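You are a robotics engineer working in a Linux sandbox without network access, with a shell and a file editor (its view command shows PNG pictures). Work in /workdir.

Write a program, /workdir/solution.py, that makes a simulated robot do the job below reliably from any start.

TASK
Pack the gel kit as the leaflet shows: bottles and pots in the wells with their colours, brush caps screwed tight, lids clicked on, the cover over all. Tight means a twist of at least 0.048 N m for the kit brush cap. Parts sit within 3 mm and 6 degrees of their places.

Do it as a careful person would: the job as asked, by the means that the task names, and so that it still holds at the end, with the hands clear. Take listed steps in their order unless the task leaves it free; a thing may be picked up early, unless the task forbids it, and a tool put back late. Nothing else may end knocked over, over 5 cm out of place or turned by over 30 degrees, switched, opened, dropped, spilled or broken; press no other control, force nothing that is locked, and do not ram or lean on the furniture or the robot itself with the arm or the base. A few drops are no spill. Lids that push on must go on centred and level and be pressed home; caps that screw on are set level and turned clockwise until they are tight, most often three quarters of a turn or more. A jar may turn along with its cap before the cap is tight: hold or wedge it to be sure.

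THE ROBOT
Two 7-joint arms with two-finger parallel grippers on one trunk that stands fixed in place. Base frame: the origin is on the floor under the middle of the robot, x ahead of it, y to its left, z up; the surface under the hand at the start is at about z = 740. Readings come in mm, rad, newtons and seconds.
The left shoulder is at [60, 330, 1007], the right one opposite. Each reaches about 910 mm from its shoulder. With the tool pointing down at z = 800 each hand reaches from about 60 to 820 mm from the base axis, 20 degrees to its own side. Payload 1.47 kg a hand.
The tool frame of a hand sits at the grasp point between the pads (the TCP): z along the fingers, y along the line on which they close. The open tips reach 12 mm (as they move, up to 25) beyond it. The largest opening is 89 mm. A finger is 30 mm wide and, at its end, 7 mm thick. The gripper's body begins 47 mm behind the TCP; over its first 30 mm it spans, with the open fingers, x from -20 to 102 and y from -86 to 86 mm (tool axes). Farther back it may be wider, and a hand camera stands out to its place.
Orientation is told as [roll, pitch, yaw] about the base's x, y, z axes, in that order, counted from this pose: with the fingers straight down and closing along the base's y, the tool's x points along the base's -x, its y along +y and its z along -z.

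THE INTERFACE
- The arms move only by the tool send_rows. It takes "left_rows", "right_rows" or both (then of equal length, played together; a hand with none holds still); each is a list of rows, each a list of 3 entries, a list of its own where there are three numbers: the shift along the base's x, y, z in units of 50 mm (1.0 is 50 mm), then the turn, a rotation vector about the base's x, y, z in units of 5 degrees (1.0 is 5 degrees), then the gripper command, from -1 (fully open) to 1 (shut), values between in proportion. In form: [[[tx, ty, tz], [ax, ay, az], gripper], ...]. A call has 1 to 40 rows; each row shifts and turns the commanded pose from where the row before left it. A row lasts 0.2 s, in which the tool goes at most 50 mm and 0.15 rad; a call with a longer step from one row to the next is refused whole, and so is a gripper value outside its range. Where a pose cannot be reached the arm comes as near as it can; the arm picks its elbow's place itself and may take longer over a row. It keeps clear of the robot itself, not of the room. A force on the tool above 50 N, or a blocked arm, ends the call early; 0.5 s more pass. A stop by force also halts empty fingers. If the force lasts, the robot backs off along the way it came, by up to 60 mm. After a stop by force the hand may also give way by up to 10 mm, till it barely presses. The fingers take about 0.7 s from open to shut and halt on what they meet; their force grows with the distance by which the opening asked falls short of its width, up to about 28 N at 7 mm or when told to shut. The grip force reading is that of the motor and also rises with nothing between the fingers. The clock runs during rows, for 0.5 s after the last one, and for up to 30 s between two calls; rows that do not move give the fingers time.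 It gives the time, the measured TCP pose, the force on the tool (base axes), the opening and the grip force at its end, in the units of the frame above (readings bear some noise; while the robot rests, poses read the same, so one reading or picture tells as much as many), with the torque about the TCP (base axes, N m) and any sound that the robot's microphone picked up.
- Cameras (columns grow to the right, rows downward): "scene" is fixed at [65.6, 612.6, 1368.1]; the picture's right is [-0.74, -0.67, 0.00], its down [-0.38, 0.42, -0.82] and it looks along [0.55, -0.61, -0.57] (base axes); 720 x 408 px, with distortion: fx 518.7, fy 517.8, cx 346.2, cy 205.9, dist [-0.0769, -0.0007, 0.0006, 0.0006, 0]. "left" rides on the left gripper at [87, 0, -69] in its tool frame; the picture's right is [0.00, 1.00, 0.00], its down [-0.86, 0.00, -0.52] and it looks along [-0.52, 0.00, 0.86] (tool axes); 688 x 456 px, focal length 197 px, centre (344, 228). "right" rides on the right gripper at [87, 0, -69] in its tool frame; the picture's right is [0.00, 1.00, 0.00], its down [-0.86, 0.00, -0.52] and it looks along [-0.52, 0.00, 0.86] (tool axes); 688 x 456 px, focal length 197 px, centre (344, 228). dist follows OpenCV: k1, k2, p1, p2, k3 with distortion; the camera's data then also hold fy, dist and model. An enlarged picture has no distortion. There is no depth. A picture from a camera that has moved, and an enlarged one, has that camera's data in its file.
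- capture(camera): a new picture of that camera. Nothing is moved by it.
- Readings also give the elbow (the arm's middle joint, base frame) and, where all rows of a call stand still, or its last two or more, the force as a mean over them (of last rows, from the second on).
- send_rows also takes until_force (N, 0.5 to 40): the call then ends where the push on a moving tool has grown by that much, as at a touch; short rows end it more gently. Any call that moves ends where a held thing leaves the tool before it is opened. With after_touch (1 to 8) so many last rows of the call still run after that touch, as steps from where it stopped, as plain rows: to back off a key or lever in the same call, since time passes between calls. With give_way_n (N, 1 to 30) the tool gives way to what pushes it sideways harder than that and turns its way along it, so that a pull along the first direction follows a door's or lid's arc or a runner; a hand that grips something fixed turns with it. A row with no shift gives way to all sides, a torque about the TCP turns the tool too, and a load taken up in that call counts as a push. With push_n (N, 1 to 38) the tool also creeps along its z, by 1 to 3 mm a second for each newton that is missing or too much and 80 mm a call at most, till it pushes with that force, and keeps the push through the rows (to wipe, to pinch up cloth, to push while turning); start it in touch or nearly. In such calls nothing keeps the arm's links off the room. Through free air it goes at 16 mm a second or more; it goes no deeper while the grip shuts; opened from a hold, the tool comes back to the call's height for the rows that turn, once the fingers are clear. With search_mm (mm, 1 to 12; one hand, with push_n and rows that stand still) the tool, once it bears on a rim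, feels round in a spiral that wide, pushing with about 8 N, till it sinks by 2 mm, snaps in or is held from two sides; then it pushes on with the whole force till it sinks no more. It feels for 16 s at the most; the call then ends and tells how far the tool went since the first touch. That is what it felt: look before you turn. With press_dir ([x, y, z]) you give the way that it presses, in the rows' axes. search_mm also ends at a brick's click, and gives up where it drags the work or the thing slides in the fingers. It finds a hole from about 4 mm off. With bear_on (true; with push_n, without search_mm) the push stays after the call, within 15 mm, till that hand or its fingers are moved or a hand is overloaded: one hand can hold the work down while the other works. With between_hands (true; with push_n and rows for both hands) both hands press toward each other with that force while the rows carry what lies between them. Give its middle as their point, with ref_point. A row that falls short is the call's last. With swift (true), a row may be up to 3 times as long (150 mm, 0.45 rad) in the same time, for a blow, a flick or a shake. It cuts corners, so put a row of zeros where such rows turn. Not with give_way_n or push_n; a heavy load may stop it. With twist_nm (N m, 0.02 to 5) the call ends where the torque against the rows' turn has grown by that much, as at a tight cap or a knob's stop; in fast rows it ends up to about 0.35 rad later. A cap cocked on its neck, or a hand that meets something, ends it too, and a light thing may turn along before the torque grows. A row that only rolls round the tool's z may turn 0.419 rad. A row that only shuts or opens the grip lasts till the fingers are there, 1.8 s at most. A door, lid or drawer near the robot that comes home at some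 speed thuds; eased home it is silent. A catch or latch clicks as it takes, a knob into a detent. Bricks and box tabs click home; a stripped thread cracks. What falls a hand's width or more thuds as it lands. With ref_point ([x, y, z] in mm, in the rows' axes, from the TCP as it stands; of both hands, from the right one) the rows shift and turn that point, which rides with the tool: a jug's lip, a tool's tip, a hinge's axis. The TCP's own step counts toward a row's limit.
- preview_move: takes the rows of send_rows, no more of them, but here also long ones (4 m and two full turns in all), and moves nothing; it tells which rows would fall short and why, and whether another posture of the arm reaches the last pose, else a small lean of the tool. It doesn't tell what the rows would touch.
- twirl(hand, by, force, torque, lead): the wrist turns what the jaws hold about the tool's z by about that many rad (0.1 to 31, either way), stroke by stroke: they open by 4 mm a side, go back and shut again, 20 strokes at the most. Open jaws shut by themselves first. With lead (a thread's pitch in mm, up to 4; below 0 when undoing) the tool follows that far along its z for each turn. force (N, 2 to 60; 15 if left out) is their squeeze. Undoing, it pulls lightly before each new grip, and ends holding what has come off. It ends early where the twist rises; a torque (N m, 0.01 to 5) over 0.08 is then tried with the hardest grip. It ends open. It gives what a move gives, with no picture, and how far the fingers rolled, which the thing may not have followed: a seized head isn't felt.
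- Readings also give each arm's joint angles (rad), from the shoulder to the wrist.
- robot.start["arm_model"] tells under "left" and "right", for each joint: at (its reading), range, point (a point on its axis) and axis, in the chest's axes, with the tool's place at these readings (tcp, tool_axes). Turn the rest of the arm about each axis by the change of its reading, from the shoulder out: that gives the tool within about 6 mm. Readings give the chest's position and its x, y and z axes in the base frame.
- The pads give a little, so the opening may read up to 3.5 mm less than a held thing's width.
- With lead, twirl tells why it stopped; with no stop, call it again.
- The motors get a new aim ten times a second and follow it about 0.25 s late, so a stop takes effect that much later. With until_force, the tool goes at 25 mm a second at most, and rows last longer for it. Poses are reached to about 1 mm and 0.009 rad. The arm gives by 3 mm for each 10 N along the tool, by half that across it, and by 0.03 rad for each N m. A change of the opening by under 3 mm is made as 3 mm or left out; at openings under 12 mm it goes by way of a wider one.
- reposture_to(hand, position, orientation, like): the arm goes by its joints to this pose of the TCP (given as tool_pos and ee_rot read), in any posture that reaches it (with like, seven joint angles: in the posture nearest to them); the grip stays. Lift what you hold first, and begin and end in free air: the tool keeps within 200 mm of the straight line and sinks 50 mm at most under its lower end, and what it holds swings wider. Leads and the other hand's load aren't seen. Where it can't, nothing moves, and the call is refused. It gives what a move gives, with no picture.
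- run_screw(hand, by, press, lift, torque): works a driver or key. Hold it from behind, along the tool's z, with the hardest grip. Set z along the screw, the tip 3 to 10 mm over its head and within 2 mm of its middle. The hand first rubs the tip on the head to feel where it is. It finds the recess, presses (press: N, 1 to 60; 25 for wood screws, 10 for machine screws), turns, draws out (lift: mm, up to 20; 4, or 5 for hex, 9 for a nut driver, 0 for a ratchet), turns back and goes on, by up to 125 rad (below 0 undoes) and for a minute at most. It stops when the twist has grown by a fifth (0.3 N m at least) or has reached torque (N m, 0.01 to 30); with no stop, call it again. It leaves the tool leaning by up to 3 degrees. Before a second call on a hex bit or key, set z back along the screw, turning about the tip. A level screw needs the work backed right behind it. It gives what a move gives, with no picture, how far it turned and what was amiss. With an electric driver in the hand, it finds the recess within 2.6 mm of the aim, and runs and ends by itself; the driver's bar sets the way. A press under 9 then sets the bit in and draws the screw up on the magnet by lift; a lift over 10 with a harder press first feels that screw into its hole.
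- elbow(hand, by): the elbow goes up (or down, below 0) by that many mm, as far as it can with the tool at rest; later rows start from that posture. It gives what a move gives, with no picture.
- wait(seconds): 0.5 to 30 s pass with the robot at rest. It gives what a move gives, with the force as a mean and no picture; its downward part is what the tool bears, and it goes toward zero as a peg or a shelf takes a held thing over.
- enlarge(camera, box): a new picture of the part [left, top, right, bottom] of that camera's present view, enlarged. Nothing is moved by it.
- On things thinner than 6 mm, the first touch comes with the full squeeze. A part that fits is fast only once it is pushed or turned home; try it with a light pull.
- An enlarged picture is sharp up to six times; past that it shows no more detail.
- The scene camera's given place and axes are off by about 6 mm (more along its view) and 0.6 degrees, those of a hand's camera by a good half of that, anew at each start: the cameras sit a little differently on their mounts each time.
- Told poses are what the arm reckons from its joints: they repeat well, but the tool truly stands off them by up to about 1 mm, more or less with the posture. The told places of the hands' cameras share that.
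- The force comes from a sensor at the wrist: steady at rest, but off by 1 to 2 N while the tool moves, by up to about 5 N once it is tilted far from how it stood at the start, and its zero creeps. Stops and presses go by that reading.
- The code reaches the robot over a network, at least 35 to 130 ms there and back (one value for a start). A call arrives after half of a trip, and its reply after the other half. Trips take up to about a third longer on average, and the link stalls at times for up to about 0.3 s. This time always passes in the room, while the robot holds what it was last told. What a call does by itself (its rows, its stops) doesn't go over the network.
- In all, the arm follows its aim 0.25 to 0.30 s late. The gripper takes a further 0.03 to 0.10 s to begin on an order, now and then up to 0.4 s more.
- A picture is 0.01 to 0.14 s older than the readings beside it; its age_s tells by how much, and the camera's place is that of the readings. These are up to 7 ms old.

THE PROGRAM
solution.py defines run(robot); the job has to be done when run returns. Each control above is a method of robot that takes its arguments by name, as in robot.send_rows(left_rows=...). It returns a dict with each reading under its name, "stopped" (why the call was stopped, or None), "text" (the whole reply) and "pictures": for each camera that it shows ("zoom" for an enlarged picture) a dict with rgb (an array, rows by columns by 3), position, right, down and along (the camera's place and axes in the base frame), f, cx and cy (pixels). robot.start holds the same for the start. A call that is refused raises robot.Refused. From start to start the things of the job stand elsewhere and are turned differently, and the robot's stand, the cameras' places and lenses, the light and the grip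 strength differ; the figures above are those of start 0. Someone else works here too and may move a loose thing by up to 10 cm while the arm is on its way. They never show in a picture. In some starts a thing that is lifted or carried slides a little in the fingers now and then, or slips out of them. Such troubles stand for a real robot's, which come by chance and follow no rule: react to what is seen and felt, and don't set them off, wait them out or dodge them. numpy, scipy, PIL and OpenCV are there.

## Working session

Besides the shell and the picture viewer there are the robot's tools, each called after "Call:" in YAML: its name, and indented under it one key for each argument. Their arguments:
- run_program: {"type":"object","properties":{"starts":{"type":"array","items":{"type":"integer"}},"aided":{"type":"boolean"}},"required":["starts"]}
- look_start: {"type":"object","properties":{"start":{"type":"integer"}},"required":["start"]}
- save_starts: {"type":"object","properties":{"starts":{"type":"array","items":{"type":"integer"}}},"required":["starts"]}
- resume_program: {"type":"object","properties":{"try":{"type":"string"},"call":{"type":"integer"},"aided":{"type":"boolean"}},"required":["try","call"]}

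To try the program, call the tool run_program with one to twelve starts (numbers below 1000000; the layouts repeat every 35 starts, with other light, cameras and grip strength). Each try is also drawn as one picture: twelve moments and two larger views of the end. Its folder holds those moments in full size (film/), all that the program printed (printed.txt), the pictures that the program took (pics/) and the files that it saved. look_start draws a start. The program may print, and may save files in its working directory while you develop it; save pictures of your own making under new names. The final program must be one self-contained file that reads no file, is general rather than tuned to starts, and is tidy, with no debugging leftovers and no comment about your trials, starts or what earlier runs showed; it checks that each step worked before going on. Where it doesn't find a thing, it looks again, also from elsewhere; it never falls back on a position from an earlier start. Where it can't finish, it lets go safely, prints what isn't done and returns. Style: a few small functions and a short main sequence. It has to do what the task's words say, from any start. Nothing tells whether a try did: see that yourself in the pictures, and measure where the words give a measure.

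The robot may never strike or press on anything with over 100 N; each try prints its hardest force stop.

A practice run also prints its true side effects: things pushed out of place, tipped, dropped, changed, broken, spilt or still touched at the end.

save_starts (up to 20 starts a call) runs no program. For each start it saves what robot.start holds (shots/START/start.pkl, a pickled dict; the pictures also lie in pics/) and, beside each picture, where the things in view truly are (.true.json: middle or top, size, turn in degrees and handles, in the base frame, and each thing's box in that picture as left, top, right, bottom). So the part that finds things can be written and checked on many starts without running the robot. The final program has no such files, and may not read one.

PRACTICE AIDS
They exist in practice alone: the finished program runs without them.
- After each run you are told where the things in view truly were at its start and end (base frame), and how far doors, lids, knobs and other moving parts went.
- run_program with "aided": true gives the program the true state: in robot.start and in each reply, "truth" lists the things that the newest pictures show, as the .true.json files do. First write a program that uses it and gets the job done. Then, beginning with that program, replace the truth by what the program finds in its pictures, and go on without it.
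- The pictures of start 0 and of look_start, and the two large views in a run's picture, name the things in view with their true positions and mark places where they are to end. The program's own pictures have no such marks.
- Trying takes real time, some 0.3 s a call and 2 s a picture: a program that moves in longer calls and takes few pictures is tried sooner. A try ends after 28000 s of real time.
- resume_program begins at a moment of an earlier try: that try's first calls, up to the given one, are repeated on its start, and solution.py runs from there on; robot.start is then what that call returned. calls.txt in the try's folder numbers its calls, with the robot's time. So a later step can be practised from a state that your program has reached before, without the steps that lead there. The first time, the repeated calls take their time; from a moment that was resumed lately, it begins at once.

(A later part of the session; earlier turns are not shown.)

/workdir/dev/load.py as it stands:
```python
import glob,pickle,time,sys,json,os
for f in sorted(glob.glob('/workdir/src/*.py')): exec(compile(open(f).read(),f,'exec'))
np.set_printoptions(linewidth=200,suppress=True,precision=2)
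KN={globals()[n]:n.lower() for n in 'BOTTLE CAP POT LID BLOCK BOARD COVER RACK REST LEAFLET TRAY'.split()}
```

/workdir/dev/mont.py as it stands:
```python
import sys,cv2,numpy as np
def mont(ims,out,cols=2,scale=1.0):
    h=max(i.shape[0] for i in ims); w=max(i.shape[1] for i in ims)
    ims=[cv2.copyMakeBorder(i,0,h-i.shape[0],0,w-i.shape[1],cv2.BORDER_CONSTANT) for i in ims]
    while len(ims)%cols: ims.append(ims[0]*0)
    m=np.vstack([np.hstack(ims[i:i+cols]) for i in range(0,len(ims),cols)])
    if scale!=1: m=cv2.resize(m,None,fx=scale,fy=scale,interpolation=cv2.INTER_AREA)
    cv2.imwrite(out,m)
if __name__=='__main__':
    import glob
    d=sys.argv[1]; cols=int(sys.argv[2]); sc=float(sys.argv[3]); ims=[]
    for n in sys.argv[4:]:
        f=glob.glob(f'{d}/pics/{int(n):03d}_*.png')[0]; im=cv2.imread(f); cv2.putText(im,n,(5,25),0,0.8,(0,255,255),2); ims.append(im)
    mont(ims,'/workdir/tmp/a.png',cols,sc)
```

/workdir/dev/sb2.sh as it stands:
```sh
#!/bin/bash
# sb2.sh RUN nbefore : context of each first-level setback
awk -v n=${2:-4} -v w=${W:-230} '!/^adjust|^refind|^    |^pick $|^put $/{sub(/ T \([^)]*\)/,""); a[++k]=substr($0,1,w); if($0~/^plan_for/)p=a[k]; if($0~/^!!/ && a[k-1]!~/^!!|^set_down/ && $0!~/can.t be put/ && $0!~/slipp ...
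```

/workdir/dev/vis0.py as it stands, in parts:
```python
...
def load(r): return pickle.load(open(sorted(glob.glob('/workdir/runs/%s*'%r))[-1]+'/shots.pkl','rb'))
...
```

View /workdir/runs/036_start112/film.png

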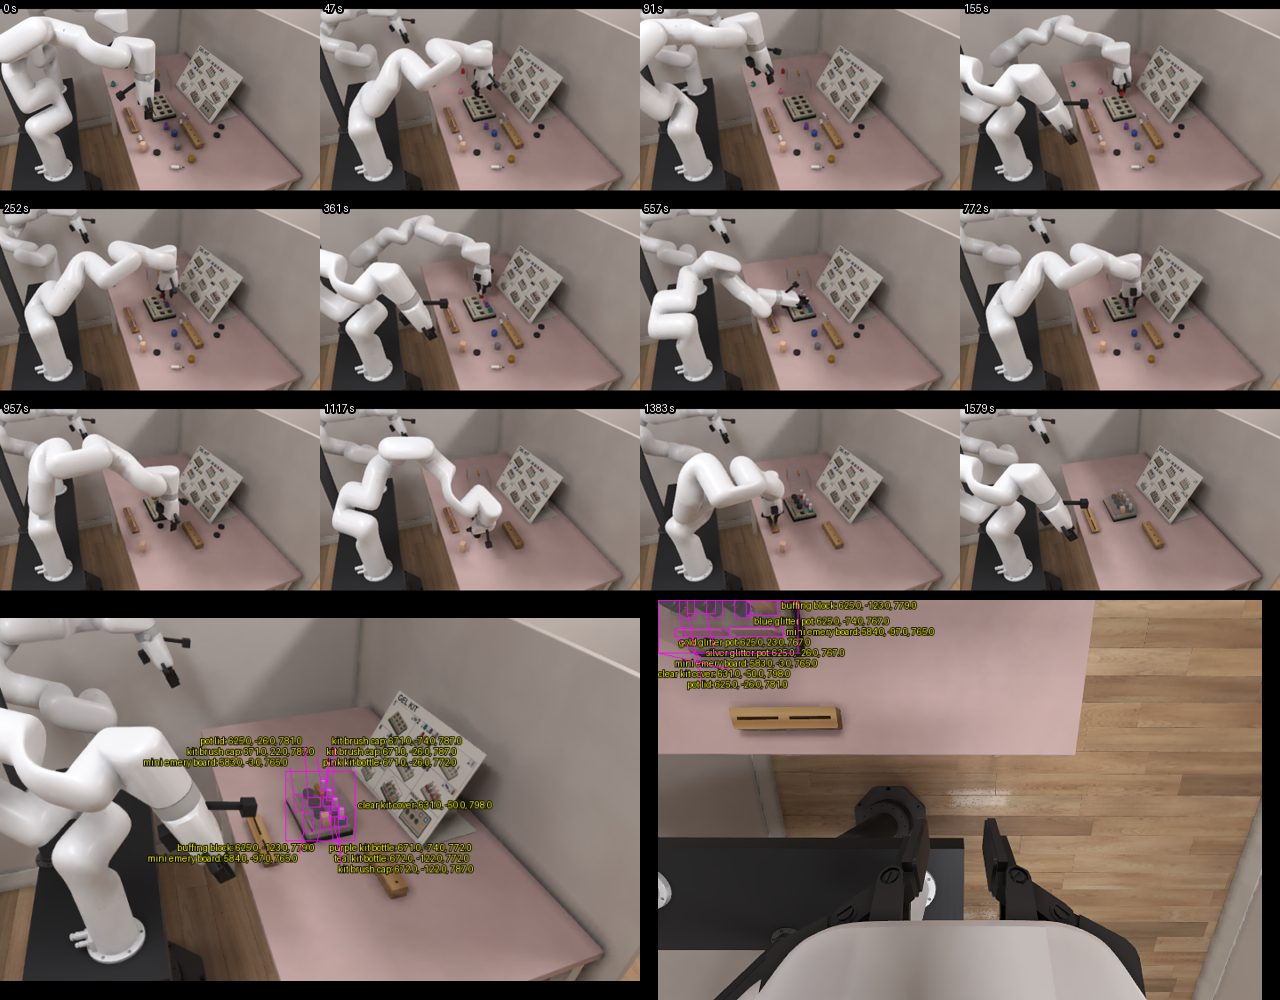

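```bash
cd /workdir; for s in 78 110 111; do echo "=== $s"; W=200 dev/sb2.sh 036_start$s 5; done
```

```text
=== 78
-----
plan_for red bottle 8.7 right grasp (630.1 -55.1 786.7) (-0 30 314) open 38 hold (-19.5 0.0 42.7) -> red bottle 3.6s
  #127 view r (630.21 -54.09 842.00) (0.0 29.9 313.5) bend 0.99 slack 38
confirm red bottle (627.2 -51.7 740.0) y131.3 t0.0 | truth red kit bottle err (0.2 0.3 0.0) yaw 42.0 tilt 0
  #128 t225 r 1 (630.3 -56.0 841.5) (0.0 29.9 -48.3) F (0.4 0.3 0.6) gap 38.0 q (-3 55 33 65 1 76 -111)
  #129 t229 r 14 u (629.6 -55.8 787.1) (0.0 29.9 -48.3) F (0.1 -0.1 0.8) gap 38.0 q (-2 59 32 67 0 71 -113)
  #130 t230 r 1 (629.6 -55.8 787.1) (0.0 29.9 -48.3) F (0.2 -0.1 0.8) gap 18.0 q (-2 59 32 67 0 71 -113)
!! pick: the fingers did not close on the part
=== 110
-----
plan_for gold pot 4.6 right grasp (710.9 -24.0 784.3) (-0 10 194) open 44 hold (-13.0 -0.0 42.7) -> gold pot 0.7s
  #438 view r (711.57 -24.36 839.39) (-0.1 9.8 194.2) bend 0.81 slack 42
confirm gold pot (706.6 -24.4 740.0) y-0.2 t0.0 | truth gold glitter pot err (-0.4 0.6 0.0) yaw -96.0 tilt 0
  #439 t794 r 1 (711.8 -23.6 839.1) (0.0 9.8 -165.2) F (-0.3 -0.1 -0.1) gap 43.9 q (20 52 9 64 -11 55 16)
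  #440 t797 r 14 u (711.7 -24.2 784.0) (0.0 9.8 -165.2) F (-0.6 -0.1 0.2) gap 43.9 q (21 56 8 66 -11 49 17)
  #441 t798 r 1 (711.5 -23.8 784.4) (-0.1 10.1 -165.2) F (-0.2 -0.3 0.1) gap 24.1 q (20 56 8 66 -12 49 17)
!! pick: the fingers did not close on the part
=== 111
-----
plan_for white cap 18.1 right grasp (664.9 -181.0 769.0) (0 -0 114) open 51 hold (-19.0 0.0 20.4) -> spot (577.8 -365.0 748.6) y-30.0 t90.0 17.8s
  #341 t632 r 1 (665.0 -180.0 823.6) (0.1 0.0 113.8) F (-0.5 -0.4 -0.2) gap 50.8 q (-9 43 31 86 -24 58 94)
  #342 t635 r 14 u (665.4 -180.1 769.5) (0.1 0.0 113.7) F (-0.7 -0.3 -0.3) gap 50.8 q (-9 48 30 87 -28 53 96)
  #343 t636 r 1 (665.2 -179.9 769.4) (0.1 0.0 113.7) F (-0.5 -0.4 -0.2) gap 17.2 q (-9 48 30 87 -28 53 96)
  #344 t638 r 2 (664.3 -180.1 824.3) (0.2 0.0 113.7) F (-0.6 -0.7 -0.6) gap 17.2 q (-10 43 31 86 -24 58 94)
  #346 t641 r 14 (601.0 -373.8 794.5) (-1.1 1.3 150.3) F (4.9 -0.2 8.7) gap 16.8 q (-39 32 37 112 -27 43 43)
!! travel: the arm can't get there
-----
plan_for white cap 18.1 right grasp (664.9 -181.0 769.0) (0 -0 114) open 51 hold (-19.0 0.0 20.4) -> spot (577.8 -365.0 748.6) y-30.0 t90.0 17.8s
  #346 t641 r 14 (601.0 -373.8 794.5) (-1.1 1.3 150.3) F (4.9 -0.2 8.7) gap 16.8 q (-39 32 37 112 -27 43 43)
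!! travel: the arm can't get there
!! put: the arm can't get there
set_down 
  #348 t648 r 29 (468.0 210.4 780.2) (0.5 -1.0 179.6) F (-0.7 -0.7 -0.4) gap 16.8 q (31 62 40 63 -38 68 70)
!! travel: the arm can't get there
-----
plan_for white cap 18.1 right grasp (664.9 -181.0 769.0) (0 -0 114) open 51 hold (-19.0 0.0 20.4) -> spot (577.8 -365.0 748.6) y-30.0 t90.0 17.8s
sink gap 5.2 calls 5
  #358 t658 r 1 (474.0 212.5 774.3) (0.1 -0.2 -149.8) F (-0.9 -0.3 -0.6) gap 26.0 q (30 64 43 62 -41 68 40)
  #359 t660 r 2 (473.6 212.2 826.4) (-0.1 0.2 -150.2) F (-0.7 -0.5 -0.6) gap 26.0 q (29 60 44 62 -39 72 39)
  #360 view r (474.02 211.71 826.73) (-0.1 0.1 209.8) bend 0.90 slack 40
confirm white cap (455.8 207.1 748.6) y28.7 t90.0 | truth kit brush cap err (-0.3 -0.7 -0.3) yaw 119.0 tilt 90
!! deliver: the arm can't get there
-----
plan_for black lid 3.9 right grasp (577.9 -175.5 767.8) (0 -0 193) open 46 hold (-0.0 -0.0 27.8) -> lid on the silver pot 2.7s
  #648 view r (578.54 -174.43 823.16) (-0.2 -0.0 192.9) bend 0.71 slack 179
confirm black lid (577.7 -175.8 740.0) y-2.8 t0.0 | no truth near
  #649 t1151 r 1 (577.7 -176.0 822.9) (0.0 -0.2 -167.9) F (0.1 -1.6 -0.2) gap 46.0 q (17 24 -0 111 0 46 4)
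  #650 t1154 r 14 u (578.1 -175.4 768.2) (0.0 -0.2 -167.9) F (0.1 -1.4 0.0) gap 46.0 q (17 30 -0 112 0 39 4)
  #651 t1155 r 1 (578.0 -175.4 768.1) (0.0 -0.2 -167.9) F (0.1 -1.4 0.0) gap 26.0 q (17 30 -0 112 0 39 4)
!! pick: the fingers did not close on the part
```

```bash
cd /workdir; W=200 dev/sb2.sh 036_start112 14 | tail -32; grep -E "deliver ====|plan_for|!!|inspect|confirm|check_hold" runs/036_start112/log.txt | tail -52 | cut -c1-220
```

```text
  #848 t1390 r 1 (583.5 -98.0 816.2) (-0.1 0.0 -90.1) F (0.7 0.1 0.2) gap 3.1 q (-22 47 58 100 -45 60 -38)
  #849 view r (584.06 -97.97 816.73) (-0.1 -0.1 269.8) bend 0.74 slack 148
check_hold (0.17 0.66 30.10) at (584.7 -97.8 786.6) y-0.1 t90.1 | truth mini emery board err (0.7 -0.8 0.6) yaw -90.0 tilt 1
check_tray (631.9 -50.4 739.9) y0.0 t0.0
  #850 t1392 r 1 (582.0 -97.2 816.1) (0.5 0.3 -90.1) F (0.7 0.5 0.6) gap 3.1 q (-23 46 58 101 -45 59 -38)
  #851 view r (582.67 -97.29 816.46) (0.6 0.2 269.8) bend 0.73 slack 152
check_hold SLID (-7.86 0.18 23.16) at (583.0 -105.0 793.3) y-0.1 t89.5 | truth mini emery board err (0.0 -8.0 7.3) yaw -90.0 tilt 0
check_tray (631.7 -50.3 739.7) y0.0 t0.0
  #852 t1392 r 1 (583.1 -90.1 809.2) (-0.3 0.1 -89.7) F (0.6 0.1 0.1) gap 3.1 q (-21 48 57 99 -46 60 -38)
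insert 
  #853 t1394 r 27 u (583.2 -89.4 809.2) (-0.3 0.2 -89.6) F (0.7 0.1 0.7) gap 3.1 q (-21 48 57 99 -46 60 -38) stopped in row 3 (right hand): touch
  #854 t1395 r 1 (583.4 -89.5 809.1) (-0.3 0.3 -89.6) F (0.3 -0.4 2.4) gap 3.6 q (-21 48 57 99 -46 60 -38)
  #855 t1395 r 1 (583.5 -89.5 809.1) (-0.2 0.3 -89.6) F (-0.2 -1.0 4.5) gap 3.6 q (-21 48 57 99 -46 60 -38)
sink gap 21.5 calls 3
!! insert: the part does not go in
-----
plan_for rose board 4.9 right grasp (449.6 -157.0 787.0) (-0 -0 271) open 16 hold (0.0 -0.0 30.0) -> right emery board 0.1s
set_down 
  #857 t1400 r 20 (496.5 153.4 792.3) (0.1 0.3 179.7) F (1.2 0.0 0.9) gap 3.1 q (23 54 37 76 -34 61 66)
  #858 view r (496.62 153.18 791.98) (0.2 0.2 179.7) bend 0.82 slack 73
check_hold (-7.72 0.26 23.30) at (489.0 152.9 768.7) y-90.3 t89.9 | truth mini emery board err (-8.0 -0.1 7.7) yaw 180.0 tilt 0
  #859 t1402 r 1 (496.1 153.7 783.4) (0.2 0.2 179.7) F (0.5 0.2 0.5) gap 3.1 q (23 54 37 76 -34 60 66)
insert 
  #860 t1403 r 15 u (496.6 154.6 783.1) (0.2 0.2 179.7) F (0.6 0.4 0.9) gap 3.1 q (24 54 37 76 -34 61 66) stopped in row 3 (right hand): touch
  #861 t1404 r 1 (496.2 153.9 783.2) (0.1 0.2 179.7) F (0.1 0.1 2.8) gap 3.1 q (23 54 37 76 -34 60 66)
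  #862 t1404 r 1 (496.3 154.1 783.2) (0.1 0.2 179.7) F (-0.2 -0.8 5.0) gap 3.1 q (23 54 37 76 -34 60 66)
sink gap 6.8 calls 3
  #863 t1406 r 1 (496.2 154.1 783.0) (0.2 0.2 179.7) F (0.7 0.3 0.7) gap 12.9 q (23 54 37 76 -34 60 66)
  #864 t1407 r 2 (495.7 154.2 836.2) (0.2 0.2 179.7) F (0.5 0.4 0.4) gap 12.9 q (23 50 38 75 -32 66 65)
  #865 view r (496.97 153.97 836.72) (0.2 0.3 179.7) bend 0.87 slack 68
confirm rose board (497.0 153.5 753.0) y-90.4 t90.0 | truth mini emery board err (0.0 -0.5 0.0) yaw 180.0 tilt 0
!! deliver: the part does not go in
check_hold (-7.88 0.28 21.11) at (539.4 -268.9 774.7) y89.9 t90.2 | no truth near
!! put: the lid was turned over and has to be found again
!! deliver: the lid was turned over and has to be found again
inspect [703, 706] black lid from (547.8 -260.8 740.0) y-0.8 t0.0: 0.58 (547.9 -260.8 751.0) y178.9 t180.0 | no truth near
deliver ==== lid on the blue pot t1190 call 706
plan_for black lid 21.5 right grasp (547.6 -275.4 768.3) (0 60 269) open 46 hold (-7.7 0.0 21.3) -> spot (540.0 -268.3 757.0) y90.0 t90.0 16.6s
confirm black lid (547.8 -259.4 751.0) y175.8 t180.0 | no truth near
check_hold (-7.46 0.34 21.55) at (540.9 -268.3 773.6) y90.1 t90.1 | no truth near
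!! put: the lid was turned over and has to be found again
!! deliver: the lid was turned over and has to be found again
inspect [767, 770] black lid from (540.2 -291.9 740.0) y0.1 t0.0: 0.63 (540.5 -291.9 740.0) y-2.7 t0.0 | no truth near
deliver ==== lid on the blue pot t1301 call 770
plan_for black lid 3.7 right grasp (540.5 -291.9 767.8) (0 -0 177) open 46 hold (0.0 -0.0 27.8) -> lid on the blue pot 1.6s
confirm black lid (540.3 -291.7 740.0) y-3.7 t0.0 | no truth near
check_hold (0.37 0.32 28.16) at (626.9 -73.8 800.3) y45.0 t0.3 | no truth near
check_hold (0.37 0.32 28.17) at (625.3 -74.3 790.2) y45.0 t0.4 | no truth near
deliver ==== left emery board t1349 call 813
plan_for rose board 4.6 right grasp (448.1 -51.3 787.0) (0 -0 271) open 16 hold (0.0 -0.0 30.0) -> left emery board 0.4s
confirm rose board (448.1 -51.8 757.0) y0.8 t90.0 | truth mini emery board err (0.1 -0.8 0.0) yaw -89.0 tilt 0
check_hold (0.00 0.60 29.96) at (584.7 -2.8 797.0) y-0.1 t90.0 | truth mini emery board err (0.7 -0.8 0.0) yaw -90.0 tilt 1
check_hold (0.01 0.74 29.96) at (583.3 -3.7 786.3) y-0.1 t90.2 | truth mini emery board err (1.3 -0.7 0.3) yaw -90.0 tilt 1
confirm rose board (583.9 -4.2 765.0) y0.1 t90.0 | truth mini emery board err (0.9 -1.2 0.0) yaw -90.0 tilt 0
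deliver ==== right emery board t1374 call 834
plan_for rose board 4.9 right grasp (449.6 -157.0 787.0) (-0 -0 271) open 16 hold (0.0 -0.0 30.0) -> right emery board 0.1s
confirm rose board (450.1 -155.4 757.0) y0.9 t90.0 | truth mini emery board err (0.1 -0.4 0.0) yaw -89.0 tilt 0
check_hold (0.18 0.64 30.10) at (584.7 -97.3 796.8) y-0.2 t90.2 | truth mini emery board err (0.7 -0.3 0.8) yaw -90.0 tilt 1
check_hold (0.14 0.66 30.07) at (582.6 -97.5 786.4) y0.4 t90.2 | truth mini emery board err (0.6 -0.5 0.4) yaw -90.0 tilt 1
check_hold (0.17 0.66 30.10) at (584.7 -97.8 786.6) y-0.1 t90.1 | truth mini emery board err (0.7 -0.8 0.6) yaw -90.0 tilt 1
check_hold SLID (-7.86 0.18 23.16) at (583.0 -105.0 793.3) y-0.1 t89.5 | truth mini emery board err (0.0 -8.0 7.3) yaw -90.0 tilt 0
!! insert: the part does not go in
!! put: the part does not go in
check_hold (-7.72 0.26 23.30) at (489.0 152.9 768.7) y-90.3 t89.9 | truth mini emery board err (-8.0 -0.1 7.7) yaw 180.0 tilt 0
confirm rose board (497.0 153.5 753.0) y-90.4 t90.0 | truth mini emery board err (0.0 -0.5 0.0) yaw 180.0 tilt 0
!! deliver: the part does not go in
deliver ==== right emery board t1450 call 905
plan_for rose board 5.0 left grasp (497.0 153.5 783.0) (0 -0 180) open 16 hold (0.0 -0.0 30.0) -> right emery board 0.1s
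confirm rose board (497.3 153.7 753.0) y-90.1 t90.0 | truth mini emery board err (0.3 -0.3 0.0) yaw 180.0 tilt 0
check_hold (0.10 0.22 30.05) at (584.2 -97.5 796.5) y-179.8 t90.3 | truth mini emery board err (-0.8 -1.5 -0.5) yaw 90.0 tilt 1
check_hold (0.13 0.18 30.08) at (582.9 -98.4 786.6) y-179.6 t89.9 | truth mini emery board err (-0.1 -1.4 -0.4) yaw 90.0 tilt 0
confirm rose board (584.4 -98.8 765.0) y-179.5 t90.0 | truth mini emery board err (0.4 -1.8 0.0) yaw 90.0 tilt 0
deliver ==== buffing block t1496 call 936
plan_for peach block 3.2 right grasp (449.9 -334.0 782.6) (-0 -0 140) open 36 hold (-0.0 0.0 15.3) -> buffing block 0.3s
confirm peach block (449.8 -334.5 767.3) y52.9 t0.0 | truth buffing block err (-0.2 -0.5 -0.7) yaw 143.0 tilt 0
check_hold (0.06 0.30 15.37) at (626.6 -123.0 812.0) y90.6 t0.1 | truth buffing block err (1.6 -0.0 1.0) yaw -179.0 tilt 0
check_hold (0.21 0.30 15.53) at (625.1 -122.6 800.1) y90.1 t0.1 | truth buffing block err (2.1 -0.6 1.1) yaw -180.0 tilt 1
confirm peach block (624.8 -123.2 779.3) y90.1 t0.0 | truth buffing block err (-0.2 -0.2 0.3) yaw -180.0 tilt 0
deliver ==== cover t1535 call 960
plan_for gold cover 4.3 left grasp (715.5 212.1 846.0) (-0 10 81) open 24 hold (-14.6 0.0 105.0) -> cover 0.2s
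confirm gold cover (715.8 207.6 740.0) y80.8 t0.0 | truth clear kit cover err (-0.2 -1.4 0.0) yaw 81.0 tilt 0
check_hold (-14.63 -0.14 105.03) at (633.1 -50.5 785.1) y89.6 t0.5 | truth clear kit cover err (-0.3 -0.5 3.1) yaw 90.0 tilt 1
check_hold (-14.15 -0.17 105.53) at (631.1 -51.3 772.2) y90.6 t0.3 | truth clear kit cover err (0.1 -1.5 3.2) yaw 91.0 tilt 0
confirm gold cover (631.7 -51.3 752.0) y91.1 t0.0 | truth clear kit cover err (0.7 -1.3 0.0) yaw 91.0 tilt 0
```

```bash
cd /workdir; grep -n "#34[0-9] \|#35[0-9] " runs/036_start111/log.txt | cut -c1-330; grep -n -A24 "^first_survey" runs/036_start111/log.txt | cut -c1-170; ls runs/036_start111/film
```

```text
497:  #340 view r (665.55 -181.87 822.67) (0.2 -0.0 113.8) bend 0.82 slack 97
500:  #341 t632 r 1 (665.0 -180.0 823.6) (0.1 0.0 113.8) F (-0.5 -0.4 -0.2) T (0.060 -0.080 -0.010) gap 50.8 q (-9 43 31 86 -24 58 94)
501:  #342 t635 r 14 u (665.4 -180.1 769.5) (0.1 0.0 113.7) F (-0.7 -0.3 -0.3) T (0.040 -0.120 -0.010) gap 50.8 q (-9 48 30 87 -28 53 96)
502:  #343 t636 r 1 (665.2 -179.9 769.4) (0.1 0.0 113.7) F (-0.5 -0.4 -0.2) T (0.050 -0.080 0.000) gap 17.2 q (-9 48 30 87 -28 53 96)
503:  #344 t638 r 2 (664.3 -180.1 824.3) (0.2 0.0 113.7) F (-0.6 -0.7 -0.6) T (0.100 -0.100 0.000) gap 17.2 q (-10 43 31 86 -24 58 94)
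505:  #346 t641 r 14 (601.0 -373.8 794.5) (-1.1 1.3 150.3) F (4.9 -0.2 8.7) T (0.170 -0.400 0.000) gap 16.8 q (-39 32 37 112 -27 43 43)
510:  #348 t648 r 29 (468.0 210.4 780.2) (0.5 -1.0 179.6) F (-0.7 -0.7 -0.4) T (0.090 -0.110 0.000) gap 16.8 q (31 62 40 63 -38 68 70)
514:  #350 t651 r 13 (472.9 211.9 786.2) (0.3 -0.2 -149.7) F (-0.3 -0.3 0.0) T (0.050 -0.060 0.000) gap 16.8 q (30 63 43 62 -41 69 40)
515:  #351 view r (473.28 210.97 786.45) (0.3 -0.3 210.3) bend 0.88 slack 42
519:  #352 t652 r 1 (474.1 212.6 776.3) (0.1 0.2 -149.7) F (-0.8 -0.3 -0.3) T (0.030 -0.140 0.010) gap 16.8 q (30 64 43 63 -42 67 40)
521:  #353 t654 r 15 u (473.9 212.5 774.7) (0.1 0.1 -149.7) F (-0.9 -0.1 0.0) T (0.040 -0.100 -0.010) gap 16.8 q (30 64 43 63 -41 67 40) stopped in row 5 (right hand): touch
522:  #354 t655 r 1 (473.9 212.5 774.6) (0.1 0.1 -149.7) F (-0.7 -0.3 1.7) T (0.000 -0.050 0.000) gap 16.8 q (30 64 43 63 -41 67 40)
523:  #355 t655 r 1 (473.9 212.5 774.6) (0.1 0.0 -149.7) F (-0.3 -0.1 2.0) T (0.030 -0.030 0.000) gap 16.8 q (30 64 43 62 -41 67 40)
524:  #356 t656 r 1 (474.0 212.6 774.6) (0.1 0.0 -149.7) F (-0.8 -0.5 3.6) T (-0.050 0.000 0.010) gap 16.8 q (30 64 43 62 -41 67 40)
525:  #357 t657 r 1 (474.0 212.6 774.5) (0.1 -0.1 -149.7) F (-1.0 -1.1 4.9) T (-0.080 0.080 0.020) gap 16.8 q (30 64 43 62 -41 68 40)
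527:  #358 t658 r 1 (474.0 212.5 774.3) (0.1 -0.2 -149.8) F (-0.9 -0.3 -0.6) T (0.050 -0.140 0.000) gap 26.0 q (30 64 43 62 -41 68 40)
528:  #359 t660 r 2 (473.6 212.2 826.4) (-0.1 0.2 -150.2) F (-0.7 -0.5 -0.6) T (0.070 -0.110 0.000) gap 26.0 q (29 60 44 62 -39 72 39)
62:first_survey missing []
63-    0.83 black lid (577.9 -175.5 740.0) y-2.2 t0.0 | no truth near
64-    0.82 black lid (467.6 -323.1 740.0) y-0.6 t0.0 | truth pot lid err (-0.4 -0.0 0.5) yaw -138.0 tilt 0
65-    0.79 black lid (753.7 -414.3 740.0) y-1.0 t0.0 | no truth near
66-    0.72 gold cover (615.2 255.8 740.0) y107.2 t0.0 | truth clear kit cover err (0.2 -0.2 0.0) yaw -72.0 tilt 0
67-    0.67 wood rest (714.4 -270.6 740.0) y89.9 t0.0 | no truth near
68-    0.66 peach block (487.1 -114.4 767.3) y36.6 t0.0 | truth buffing block err (-0.9 -0.4 -0.7) yaw 38.0 tilt 0
69-    0.58 white cap (777.9 -181.7 748.6) y69.2 t90.0 | truth kit brush cap err (-0.6 -0.4 -0.3) yaw 159.0 tilt 90
70-    0.55 white cap (549.1 -263.0 748.6) y-111.4 t90.0 | truth kit brush cap err (-0.5 -0.2 -0.3) yaw 159.0 tilt 90
71-    0.55 purple bottle (744.0 7.5 740.0) y62.5 t0.0 | truth purple kit bottle err (-0.0 -0.5 0.0) yaw -29.0 tilt 0
72-    0.55 white cap (900.5 -222.1 748.6) y-46.5 t90.0 | truth kit brush cap err (-0.4 -0.3 -0.3) yaw 43.0 tilt 90
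73-    0.47 red bottle (551.9 429.4 740.0) y65.4 t0.0 | truth red kit bottle err (0.9 0.4 0.0) yaw 68.0 tilt 0
74-    0.47 white cap (663.6 -162.1 748.6) y-86.1 t90.0 | truth kit brush cap err (-0.1 -0.5 -0.3) yaw 4.0 tilt 90
75-    0.47 wood rack (464.8 29.8 740.0) y89.9 t0.0 | no truth near
76-    0.47 pink bottle (471.4 436.3 740.0) y23.4 t0.0 | truth pink kit bottle err (0.4 0.3 0.0) yaw 22.0 tilt 0
77-    0.47 rose board (464.4 81.3 757.0) y0.0 t90.0 | truth mini emery board err (-0.6 -0.7 0.0) yaw -90.0 tilt 0
78-    0.47 teal bottle (518.8 80.3 740.0) y61.4 t0.0 | truth teal kit bottle err (-0.2 0.3 0.0) yaw -29.0 tilt 0
79-    0.47 rose board (464.3 -21.5 757.0) y0.0 t90.0 | truth mini emery board err (-0.7 0.5 0.0) yaw -90.0 tilt 0
80-    0.43 blue pot (497.2 -404.7 740.0) y-0.2 t0.0 | truth blue glitter pot err (-0.8 -0.7 0.0) yaw -79.0 tilt 0
81-    0.43 gold pot (524.9 -58.8 740.0) y1.4 t0.0 | truth gold glitter pot err (-0.1 0.2 0.0) yaw 31.0 tilt 0
82-    0.36 silver pot (489.8 -202.0 740.0) y-0.6 t0.0 | truth silver glitter pot err (-0.2 -1.0 0.0) yaw 137.0 tilt 0
83-deliver ==== red bottle t101 call 79
84-  #80 t127 r 8 (299.3 -450.2 1019.7) (0.1 20.0 179.9) F (0.0 -0.1 0.2) T (0.010 0.010 0.010) gap 88.8 q (-43 -60 5 157 18 68 -44)
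85-  #82 t131 l 14 (578.8 453.6 885.3) (0.2 -0.1 -168.8) F (-0.1 -0.4 0.5) T (0.060 -0.010 0.000) gap 88.8 q (38 30 -59 108 30 60 -22)
86-  #83 view l (578.95 454.43 885.55) (0.1 -0.1 191.2) bend 0.81 slack 174
00_0s.png
01_41s.png
02_88s.png
03_157s.png
04_237s.png
05_335s.png
06_521s.png
07_732s.png
08_906s.png
09_1064s.png
10_1314s.png
11_1469s.png
```

```bash
cd /workdir; grep -n -A18 "^survey missing" runs/036_start111/log.txt | cut -c1-170 | head -22; grep -n "^confirm\|^plan_for" runs/036_start111/log.txt | sed -n 14,40p | cut -c1-190; ls runs/036_start111/pics | head -5; cat dev/tr.py | head -30
```

```text
571:survey missing []
572-    0.84 black lid (577.9 -175.5 740.0) y-2.2 t0.0 | no truth near
573-    0.76 black lid (467.6 -323.1 740.0) y-0.6 t0.0 | truth pot lid err (-0.4 -0.0 0.5) yaw -138.0 tilt 0
574-    0.80 black lid (753.7 -414.3 740.0) y-1.0 t0.0 | no truth near
575-    0.72 gold cover (615.2 255.8 740.0) y107.2 t0.0 | truth clear kit cover err (0.2 -0.2 0.0) yaw -72.0 tilt 0
576-    0.71 wood rest (714.4 -270.6 740.0) y89.9 t0.0 | no truth near
577-    0.62 peach block (487.1 -114.4 767.3) y36.6 t0.0 | truth buffing block err (-0.9 -0.4 -0.7) yaw 38.0 tilt 0
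578-    0.49 white cap (455.8 207.1 748.6) y28.7 t90.0 | truth kit brush cap err (-0.3 -0.7 -0.3) yaw 119.0 tilt 90
579-    0.56 wood rack (464.8 29.8 740.0) y89.9 t0.0 | no truth near
580-    0.37 rose board (464.4 81.3 757.0) y0.0 t90.0 | truth mini emery board err (-0.6 -0.7 0.0) yaw -90.0 tilt 0
581-    0.38 rose board (464.3 -21.5 757.0) y0.0 t90.0 | truth mini emery board err (-0.7 0.5 0.0) yaw -90.0 tilt 0
582-    0.50 blue pot (497.2 -404.7 740.0) y-0.2 t0.0 | truth blue glitter pot err (-0.8 -0.7 0.0) yaw -79.0 tilt 0
583-    0.35 gold pot (524.9 -58.8 740.0) y1.4 t0.0 | truth gold glitter pot err (-0.1 0.2 0.0) yaw 31.0 tilt 0
584-    0.34 silver pot (489.8 -202.0 740.0) y-0.6 t0.0 | truth silver glitter pot err (-0.2 -1.0 0.0) yaw 137.0 tilt 0
585-    0.57 white cap (628.6 -404.1 748.6) y147.5 t90.0 | truth kit brush cap err (-0.2 -0.8 -0.3) yaw 58.0 tilt 90
586-deliver ==== cap on the purple bottle t730 call 408
587-plan_for white cap 9.2 right grasp (604.3 -388.6 770.1) (0 55 147) open 29 hold (-1.1 0.0 36.0) -> cap on the purple bottle 0.2s
588-pick 
589-  #410 t735 r 12 (603.9 -388.2 825.1) (-0.2 54.9 147.6) F (0.3 -0.1 -0.1) T (-0.010 0.020 0.010) gap 88.4 q (-8 17 8 131 -125 33 147)
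--
1014:survey missing []
1015-    0.69 black lid (753.7 -414.3 740.0) y-1.0 t0.0 | no truth near
226:plan_for purple bottle 5.9 left grasp (745.1 6.9 786.2) (-0 20 151) open 38 hold (-16.5 -0.0 43.1) -> purple bottle 0.2s
233:confirm purple bottle (744.4 7.4 740.0) y63.0 t0.0 | truth purple kit bottle err (0.4 -0.6 0.0) yaw -29.0 tilt 0
264:confirm purple bottle (670.5 -25.3 752.0) y-1.0 t0.0 | truth purple kit bottle err (0.5 -1.3 0.0) yaw -91.0 tilt 0
271:confirm teal bottle (519.7 80.0 740.0) y60.8 t0.0 | truth teal kit bottle err (0.7 -0.0 0.0) yaw -29.0 tilt 0
276:confirm teal bottle (519.9 79.4 740.0) y60.5 t0.0 | truth teal kit bottle err (0.9 -0.6 0.0) yaw -29.0 tilt 0
279:plan_for teal bottle 3.6 right grasp (519.9 79.4 783.3) (-0 -0 241) open 38 hold (-0.0 0.0 43.3) -> teal bottle 0.2s
286:confirm teal bottle (519.2 79.4 740.0) y61.5 t0.0 | truth teal kit bottle err (0.2 -0.6 0.0) yaw -29.0 tilt 0
318:confirm teal bottle (669.7 -73.0 752.0) y2.0 t0.0 | truth teal kit bottle err (-0.3 -1.0 0.0) yaw -90.0 tilt 0
321:plan_for white cap 11.1 right grasp (538.6 -289.8 770.1) (0 55 249) open 29 hold (-1.1 -0.0 36.0) -> cap on the red bottle 0.6s
327:confirm white cap (549.4 -263.3 748.6) y-111.4 t90.0 | truth kit brush cap err (-0.2 -0.5 -0.3) yaw 159.0 tilt 90
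390:plan_for white cap 17.4 right grasp (783.1 -167.9 772.0) (0 20 249) open 29 hold (-21.9 0.0 16.9) -> spot (560.2 -290.9 748.6) y60.0 t90.0 17.7s
397:confirm white cap (778.4 -181.9 748.6) y69.2 t90.0 | truth kit brush cap err (-0.1 -0.6 -0.3) yaw 159.0 tilt 90
420:confirm white cap (561.1 -292.4 748.6) y59.4 t90.0 | truth kit brush cap err (-0.6 -0.5 -0.3) yaw 149.0 tilt 90
422:plan_for white cap 8.1 right grasp (576.7 -266.2 772.5) (0 -30 239) open 29 hold (-14.5 -0.0 35.9) -> cap on the pink bottle 0.4s
428:confirm white cap (561.0 -293.0 748.6) y59.4 t90.0 | truth kit brush cap err (-0.8 -1.1 -0.3) yaw 149.0 tilt 90
492:plan_for white cap 18.1 right grasp (664.9 -181.0 769.0) (0 -0 114) open 51 hold (-19.0 0.0 20.4) -> spot (577.8 -365.0 748.6) y-30.0 t90.0 17.8s
499:confirm white cap (664.0 -161.7 748.6) y-86.1 t90.0 | truth kit brush cap err (0.4 -0.1 -0.3) yaw 4.0 tilt 90
531:confirm white cap (455.8 207.1 748.6) y28.7 t90.0 | truth kit brush cap err (-0.3 -0.7 -0.3) yaw 119.0 tilt 90
587:plan_for white cap 9.2 right grasp (604.3 -388.6 770.1) (0 55 147) open 29 hold (-1.1 0.0 36.0) -> cap on the purple bottle 0.2s
593:confirm white cap (628.7 -403.8 748.6) y147.6 t90.0 | truth kit brush cap err (-0.2 -0.4 -0.3) yaw 58.0 tilt 90
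661:plan_for white cap 12.8 left grasp (472.5 216.2 769.0) (-0 -0 209) open 29 hold (-19.0 0.0 20.4) -> spot (456.0 405.1 748.6) y0.0 t90.0 15.8s
668:confirm white cap (456.0 207.8 748.6) y28.5 t90.0 | truth kit brush cap err (-0.1 0.0 -0.3) yaw 119.0 tilt 90
689:confirm white cap (455.4 404.5 748.6) y-0.1 t90.0 | truth kit brush cap err (0.9 -0.5 -0.3) yaw 90.0 tilt 90
691:plan_for white cap 8.4 left grasp (485.9 404.4 772.5) (-0 -30 180) open 29 hold (-14.5 0.0 35.9) -> cap on the teal bottle 0.2s
697:confirm white cap (454.5 404.8 748.6) y-0.1 t90.0 | truth kit brush cap err (-0.0 -0.1 -0.3) yaw 90.0 tilt 90
758:plan_for gold pot 3.6 left grasp (524.9 -58.8 783.0) (0 -0 136) open 44 hold (-0.0 -0.0 43.0) -> gold pot 0.9s
765:confirm gold pot (524.8 -59.5 740.0) y1.1 t0.0 | truth gold glitter pot err (-0.2 -0.5 0.0) yaw 31.0 tilt 0
000_left.json
000_left.png
000_right.json
000_right.png
000_scene.json
exec(open('/workdir/dev/load.py').read())
sys.path.insert(0,'/workdir/dev')
from mont import mont
NK={v:k for k,v in KN.items()}
class Run:
    def __init__(s,name):
        s.d=sorted(glob.glob('/workdir/runs/'+name))[-1]; t=pickle.load(open(s.d+'/trace.pkl','rb')); s.meta,s.events=t['views'],t['events']
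        s.files=dict(zip(sorted(s.meta),sorted(glob.glob(s.d+'/pics/*_zoom.png'),key=lambda f:int(os.path.basename(f).split('_')[0]))[-len(s.meta):]))
    def view(s,i):
        m=s.meta[i]; p=json.load(open(s.files[i][:-3]+'json')); p['rgb']=cv2.imread(s.files[i])[:,:,::-1]
        v=View(p,m.get('offset',np.zeros(3)),m['mount'],m['white']); v.solids=[(m['tool'],x) for x in fingers(round(m['gap']))]; v.rgb=p['rgb']; v.id=i; return v
    def things(s,i): return [Thing(NK[k],c,T,seat) for k,c,T,seat in s.meta[i]['things']]
def draw(im,v,kind,T,col=(0,255,0),solids=()):
    P,_=outline(v,kind,T); W=apply(T,P); seen=v.shows(W,solids)
    for p,s in zip(v.pixels(W),seen): cv2.circle(im,tuple(np.rint(p*16).astype(int).clip(-99999,99999)),20 if s else 10,col if s else (0,0,255),-1,cv2.LINE_AA,4)
def canvas(v,gain=1.5):
    im=np.clip(v.rgb[:,:,::-1]*gain,0,255).astype('u1').copy(); cv2.putText(im,str(v.id),(5,25),0,0.8,(0,255,255),2); return im
if sys.argv[0].endswith('tr.py'):
    r=Run(sys.argv[1]); ims=[]
    for i in map(int,sys.argv[4:]):
        v=r.view(i); im=canvas(v); last={}
        for e in r.events:
            if i in e['views']:
                if e['tag']=='identify':
                    for k,c,T,_ in e['things']: draw(im,v,NK[k],T)
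                elif e['views'][-1]==i and (e['kind'] not in last or e['tag']=='settle' or e['score']>last[e['kind']]['score']+.1): last[e['kind']]=e
        for e in last.values(): draw(im,v,NK[e['kind']],e['pose'])
        ims.append(im)
    mont(ims,'/workdir/tmp/a.png',int(sys.argv[2]),float(sys.argv[3]))
```

```bash
cd /workdir; python - <<'E'
import pickle,numpy as np
t=pickle.load(open('runs/036_start111/trace.pkl','rb'))
last=None
for i,m in sorted(t['views'].items()):
    if i>410: break
    caps=[(round(k['centre'][0]),round(k['centre'][1]),round(k['centre'][2]),k['yaw']) for k in m['truth'] or [] if 'cap' in k['name']]
    if caps: print(i,m['side'][0],caps)
E
```

```text
7 l [(904, -225, 749, 43.0), (664, -166, 749, 4.0), (548, -267, 749, 159.0), (780, -177, 749, 159.0)]
10 l [(904, -225, 749, 43.0), (664, -166, 749, 4.0), (548, -267, 749, 159.0), (780, -177, 749, 159.0)]
13 l [(904, -225, 749, 43.0), (664, -166, 749, 4.0), (548, -267, 749, 159.0), (780, -177, 749, 159.0)]
16 l [(904, -225, 749, 43.0), (664, -166, 749, 4.0), (548, -267, 749, 159.0), (780, -177, 749, 159.0)]
19 l [(904, -225, 749, 43.0), (664, -166, 749, 4.0), (548, -267, 749, 159.0), (780, -177, 749, 159.0)]
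22 l [(904, -225, 749, 43.0), (664, -166, 749, 4.0), (548, -267, 749, 159.0), (780, -177, 749, 159.0)]
26 r [(904, -225, 749, 43.0), (664, -166, 749, 4.0), (548, -267, 749, 159.0), (780, -177, 749, 159.0)]
29 r [(904, -225, 749, 43.0), (664, -166, 749, 4.0), (548, -267, 749, 159.0), (780, -177, 749, 159.0)]
32 r [(904, -225, 749, 43.0), (664, -166, 749, 4.0), (548, -267, 749, 159.0), (780, -177, 749, 159.0)]
35 r [(904, -225, 749, 43.0), (664, -166, 749, 4.0), (548, -267, 749, 159.0), (780, -177, 749, 159.0)]
38 r [(904, -225, 749, 43.0), (664, -166, 749, 4.0), (548, -267, 749, 159.0), (780, -177, 749, 159.0)]
41 r [(904, -225, 749, 43.0), (664, -166, 749, 4.0), (548, -267, 749, 159.0), (780, -177, 749, 159.0)]
45 l [(904, -225, 749, 43.0), (664, -166, 749, 4.0), (548, -267, 749, 159.0), (780, -177, 749, 159.0)]
48 l [(904, -225, 749, 43.0), (664, -166, 749, 4.0), (548, -267, 749, 159.0), (780, -177, 749, 159.0)]
51 l [(904, -225, 749, 43.0), (664, -166, 749, 4.0), (548, -267, 749, 159.0), (780, -177, 749, 159.0)]
54 l [(904, -225, 749, 43.0), (664, -166, 749, 4.0), (548, -267, 749, 159.0), (780, -177, 749, 159.0)]
57 l [(904, -225, 749, 43.0), (664, -166, 749, 4.0), (548, -267, 749, 159.0), (780, -177, 749, 159.0)]
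60 l [(904, -225, 749, 43.0), (664, -166, 749, 4.0), (548, -267, 749, 159.0), (780, -177, 749, 159.0)]
64 r [(904, -225, 749, 43.0), (664, -166, 749, 4.0), (548, -267, 749, 159.0), (780, -177, 749, 159.0)]
67 r [(904, -225, 749, 43.0), (664, -166, 749, 4.0), (548, -267, 749, 159.0), (780, -177, 749, 159.0)]
70 r [(904, -225, 749, 43.0), (664, -166, 749, 4.0), (548, -267, 749, 159.0), (780, -177, 749, 159.0)]
73 r [(904, -225, 749, 43.0), (664, -166, 749, 4.0), (548, -267, 749, 159.0), (780, -177, 749, 159.0)]
76 r [(904, -225, 749, 43.0), (664, -166, 749, 4.0), (548, -267, 749, 159.0), (780, -177, 749, 159.0)]
79 r [(904, -225, 749, 43.0), (664, -166, 749, 4.0), (548, -267, 749, 159.0), (780, -177, 749, 159.0)]
83 l [(904, -225, 749, 43.0), (664, -166, 749, 4.0), (548, -267, 749, 159.0), (780, -177, 749, 159.0)]
88 r [(904, -225, 749, 43.0), (664, -166, 749, 4.0), (548, -267, 749, 159.0), (780, -177, 749, 159.0)]
95 r [(592, -373, 788, 4.0), (664, -166, 749, 4.0), (548, -267, 749, 159.0), (780, -177, 749, 159.0)]
103 r [(593, -373, 769, 4.0), (664, -166, 749, 4.0), (548, -267, 749, 159.0), (780, -177, 749, 159.0)]
109 l [(593, -373, 769, 4.0), (664, -166, 749, 4.0), (548, -267, 749, 159.0), (780, -177, 749, 159.0)]
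116 l [(593, -373, 769, 4.0), (664, -166, 749, 4.0), (548, -267, 749, 159.0), (780, -177, 749, 159.0)]
118 l [(593, -373, 769, 4.0), (664, -166, 749, 4.0), (548, -267, 749, 159.0), (780, -177, 749, 159.0)]
127 l [(593, -373, 769, 4.0), (664, -166, 749, 4.0), (548, -267, 749, 159.0), (780, -177, 749, 159.0)]
131 l [(593, -373, 769, 4.0), (664, -166, 749, 4.0), (548, -267, 749, 159.0), (780, -177, 749, 159.0)]
134 l [(593, -373, 769, 4.0), (664, -166, 749, 4.0), (548, -267, 749, 159.0), (780, -177, 749, 159.0)]
138 l [(593, -373, 769, 4.0), (664, -166, 749, 4.0), (548, -267, 749, 159.0), (780, -177, 749, 159.0)]
145 l [(593, -373, 769, 4.0), (664, -166, 749, 4.0), (548, -267, 749, 159.0), (780, -177, 749, 159.0)]
147 l [(593, -373, 769, 4.0), (664, -166, 749, 4.0), (548, -267, 749, 159.0), (780, -177, 749, 159.0)]
156 l [(593, -373, 769, 4.0), (664, -166, 749, 4.0), (548, -267, 749, 159.0), (780, -177, 749, 159.0)]
161 r [(593, -373, 769, 4.0), (664, -166, 749, 4.0), (548, -267, 749, 159.0), (780, -177, 749, 159.0)]
166 l [(593, -373, 769, 4.0), (664, -166, 749, 4.0), (548, -267, 749, 159.0), (780, -177, 749, 159.0)]
173 l [(593, -373, 769, 4.0), (664, -166, 749, 4.0), (548, -267, 749, 159.0), (780, -177, 749, 159.0)]
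175 l [(593, -373, 769, 4.0), (664, -166, 749, 4.0), (548, -267, 749, 159.0), (780, -177, 749, 159.0)]
183 l [(593, -373, 769, 4.0), (664, -166, 749, 4.0), (548, -267, 749, 159.0), (780, -177, 749, 159.0)]
187 l [(593, -373, 769, 4.0), (664, -166, 749, 4.0), (548, -267, 749, 159.0), (780, -177, 749, 159.0)]
190 l [(593, -373, 769, 4.0), (664, -166, 749, 4.0), (548, -267, 749, 159.0), (780, -177, 749, 159.0)]
195 r [(593, -373, 769, 4.0), (664, -166, 749, 4.0), (548, -267, 749, 159.0), (780, -177, 749, 159.0)]
202 r [(593, -373, 769, 4.0), (664, -166, 749, 4.0), (548, -267, 749, 159.0), (780, -177, 749, 159.0)]
204 r [(593, -373, 769, 4.0), (664, -166, 749, 4.0), (548, -267, 749, 159.0), (780, -177, 749, 159.0)]
213 r [(593, -373, 769, 4.0), (664, -166, 749, 4.0), (548, -267, 749, 159.0), (780, -177, 749, 159.0)]
217 r [(593, -373, 769, 4.0), (664, -166, 749, 4.0), (548, -267, 749, 159.0), (780, -177, 749, 159.0)]
224 r [(593, -373, 769, 4.0), (664, -166, 749, 4.0), (670, 72, 839, -58.0), (780, -177, 749, 159.0)]
226 r [(593, -373, 769, 4.0), (664, -166, 749, 4.0), (669, 71, 828, -58.0), (780, -177, 749, 159.0)]
239 l [(593, -373, 769, 4.0), (664, -166, 749, 4.0), (670, 72, 791, -58.0), (780, -177, 749, 159.0)]
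268 r [(593, -373, 769, 4.0), (664, -166, 749, 4.0), (670, 72, 787, 126.0), (780, -177, 749, 159.0)]
275 r [(593, -373, 769, 4.0), (664, -166, 749, 4.0), (670, 72, 787, 126.0), (563, -286, 764, 149.0)]
284 r [(593, -373, 769, 4.0), (664, -166, 749, 4.0), (670, 72, 787, 126.0), (564, -288, 749, 149.0)]
288 r [(593, -373, 769, 4.0), (664, -166, 749, 4.0), (670, 72, 787, 126.0), (564, -288, 749, 149.0)]
295 r [(593, -373, 769, 4.0), (664, -166, 749, 4.0), (670, 72, 787, 126.0), (671, 24, 840, -140.0)]
297 r [(593, -373, 769, 4.0), (664, -166, 749, 4.0), (670, 72, 787, 126.0), (670, 23, 830, -140.0)]
311 l [(593, -373, 769, 4.0), (664, -166, 749, 4.0), (670, 72, 787, 126.0), (671, 23, 791, -140.0)]
340 r [(593, -373, 769, 4.0), (664, -166, 749, 4.0), (670, 72, 787, 126.0), (670, 24, 787, 46.0)]
351 r [(625, -401, 749, 58.0), (459, 204, 767, 174.0), (670, 72, 787, 126.0), (670, 24, 787, 46.0)]
360 r [(625, -401, 749, 58.0), (460, 210, 749, 119.0), (670, 72, 787, 126.0), (670, 24, 787, 46.0)]
367 l [(625, -401, 749, 58.0), (460, 210, 749, 119.0), (670, 72, 787, 126.0), (670, 24, 787, 46.0)]
370 l [(625, -401, 749, 58.0), (460, 210, 749, 119.0), (670, 72, 787, 126.0), (670, 24, 787, 46.0)]
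373 l [(625, -401, 749, 58.0), (460, 210, 749, 119.0), (670, 72, 787, 126.0), (670, 24, 787, 46.0)]
376 l [(625, -401, 749, 58.0), (460, 210, 749, 119.0), (670, 72, 787, 126.0), (670, 24, 787, 46.0)]
379 l [(625, -401, 749, 58.0), (460, 210, 749, 119.0), (670, 72, 787, 126.0), (670, 24, 787, 46.0)]
382 l [(625, -401, 749, 58.0), (460, 210, 749, 119.0), (670, 72, 787, 126.0), (670, 24, 787, 46.0)]
387 r [(625, -401, 749, 58.0), (460, 210, 749, 119.0), (670, 72, 787, 126.0), (670, 24, 787, 46.0)]
390 r [(625, -401, 749, 58.0), (460, 210, 749, 119.0), (670, 72, 787, 126.0), (670, 24, 787, 46.0)]
393 r [(625, -401, 749, 58.0), (460, 210, 749, 119.0), (670, 72, 787, 126.0), (670, 24, 787, 46.0)]
396 r [(625, -401, 749, 58.0), (460, 210, 749, 119.0), (670, 72, 787, 126.0), (670, 24, 787, 46.0)]
399 r [(625, -401, 749, 58.0), (460, 210, 749, 119.0), (670, 72, 787, 126.0), (670, 24, 787, 46.0)]
402 r [(625, -401, 749, 58.0), (460, 210, 749, 119.0), (670, 72, 787, 126.0), (670, 24, 787, 46.0)]
405 r [(625, -401, 749, 58.0), (460, 210, 749, 119.0), (670, 72, 787, 126.0), (670, 24, 787, 46.0)]
408 r [(625, -401, 749, 58.0), (460, 210, 749, 119.0), (670, 72, 787, 126.0), (670, 24, 787, 46.0)]
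```

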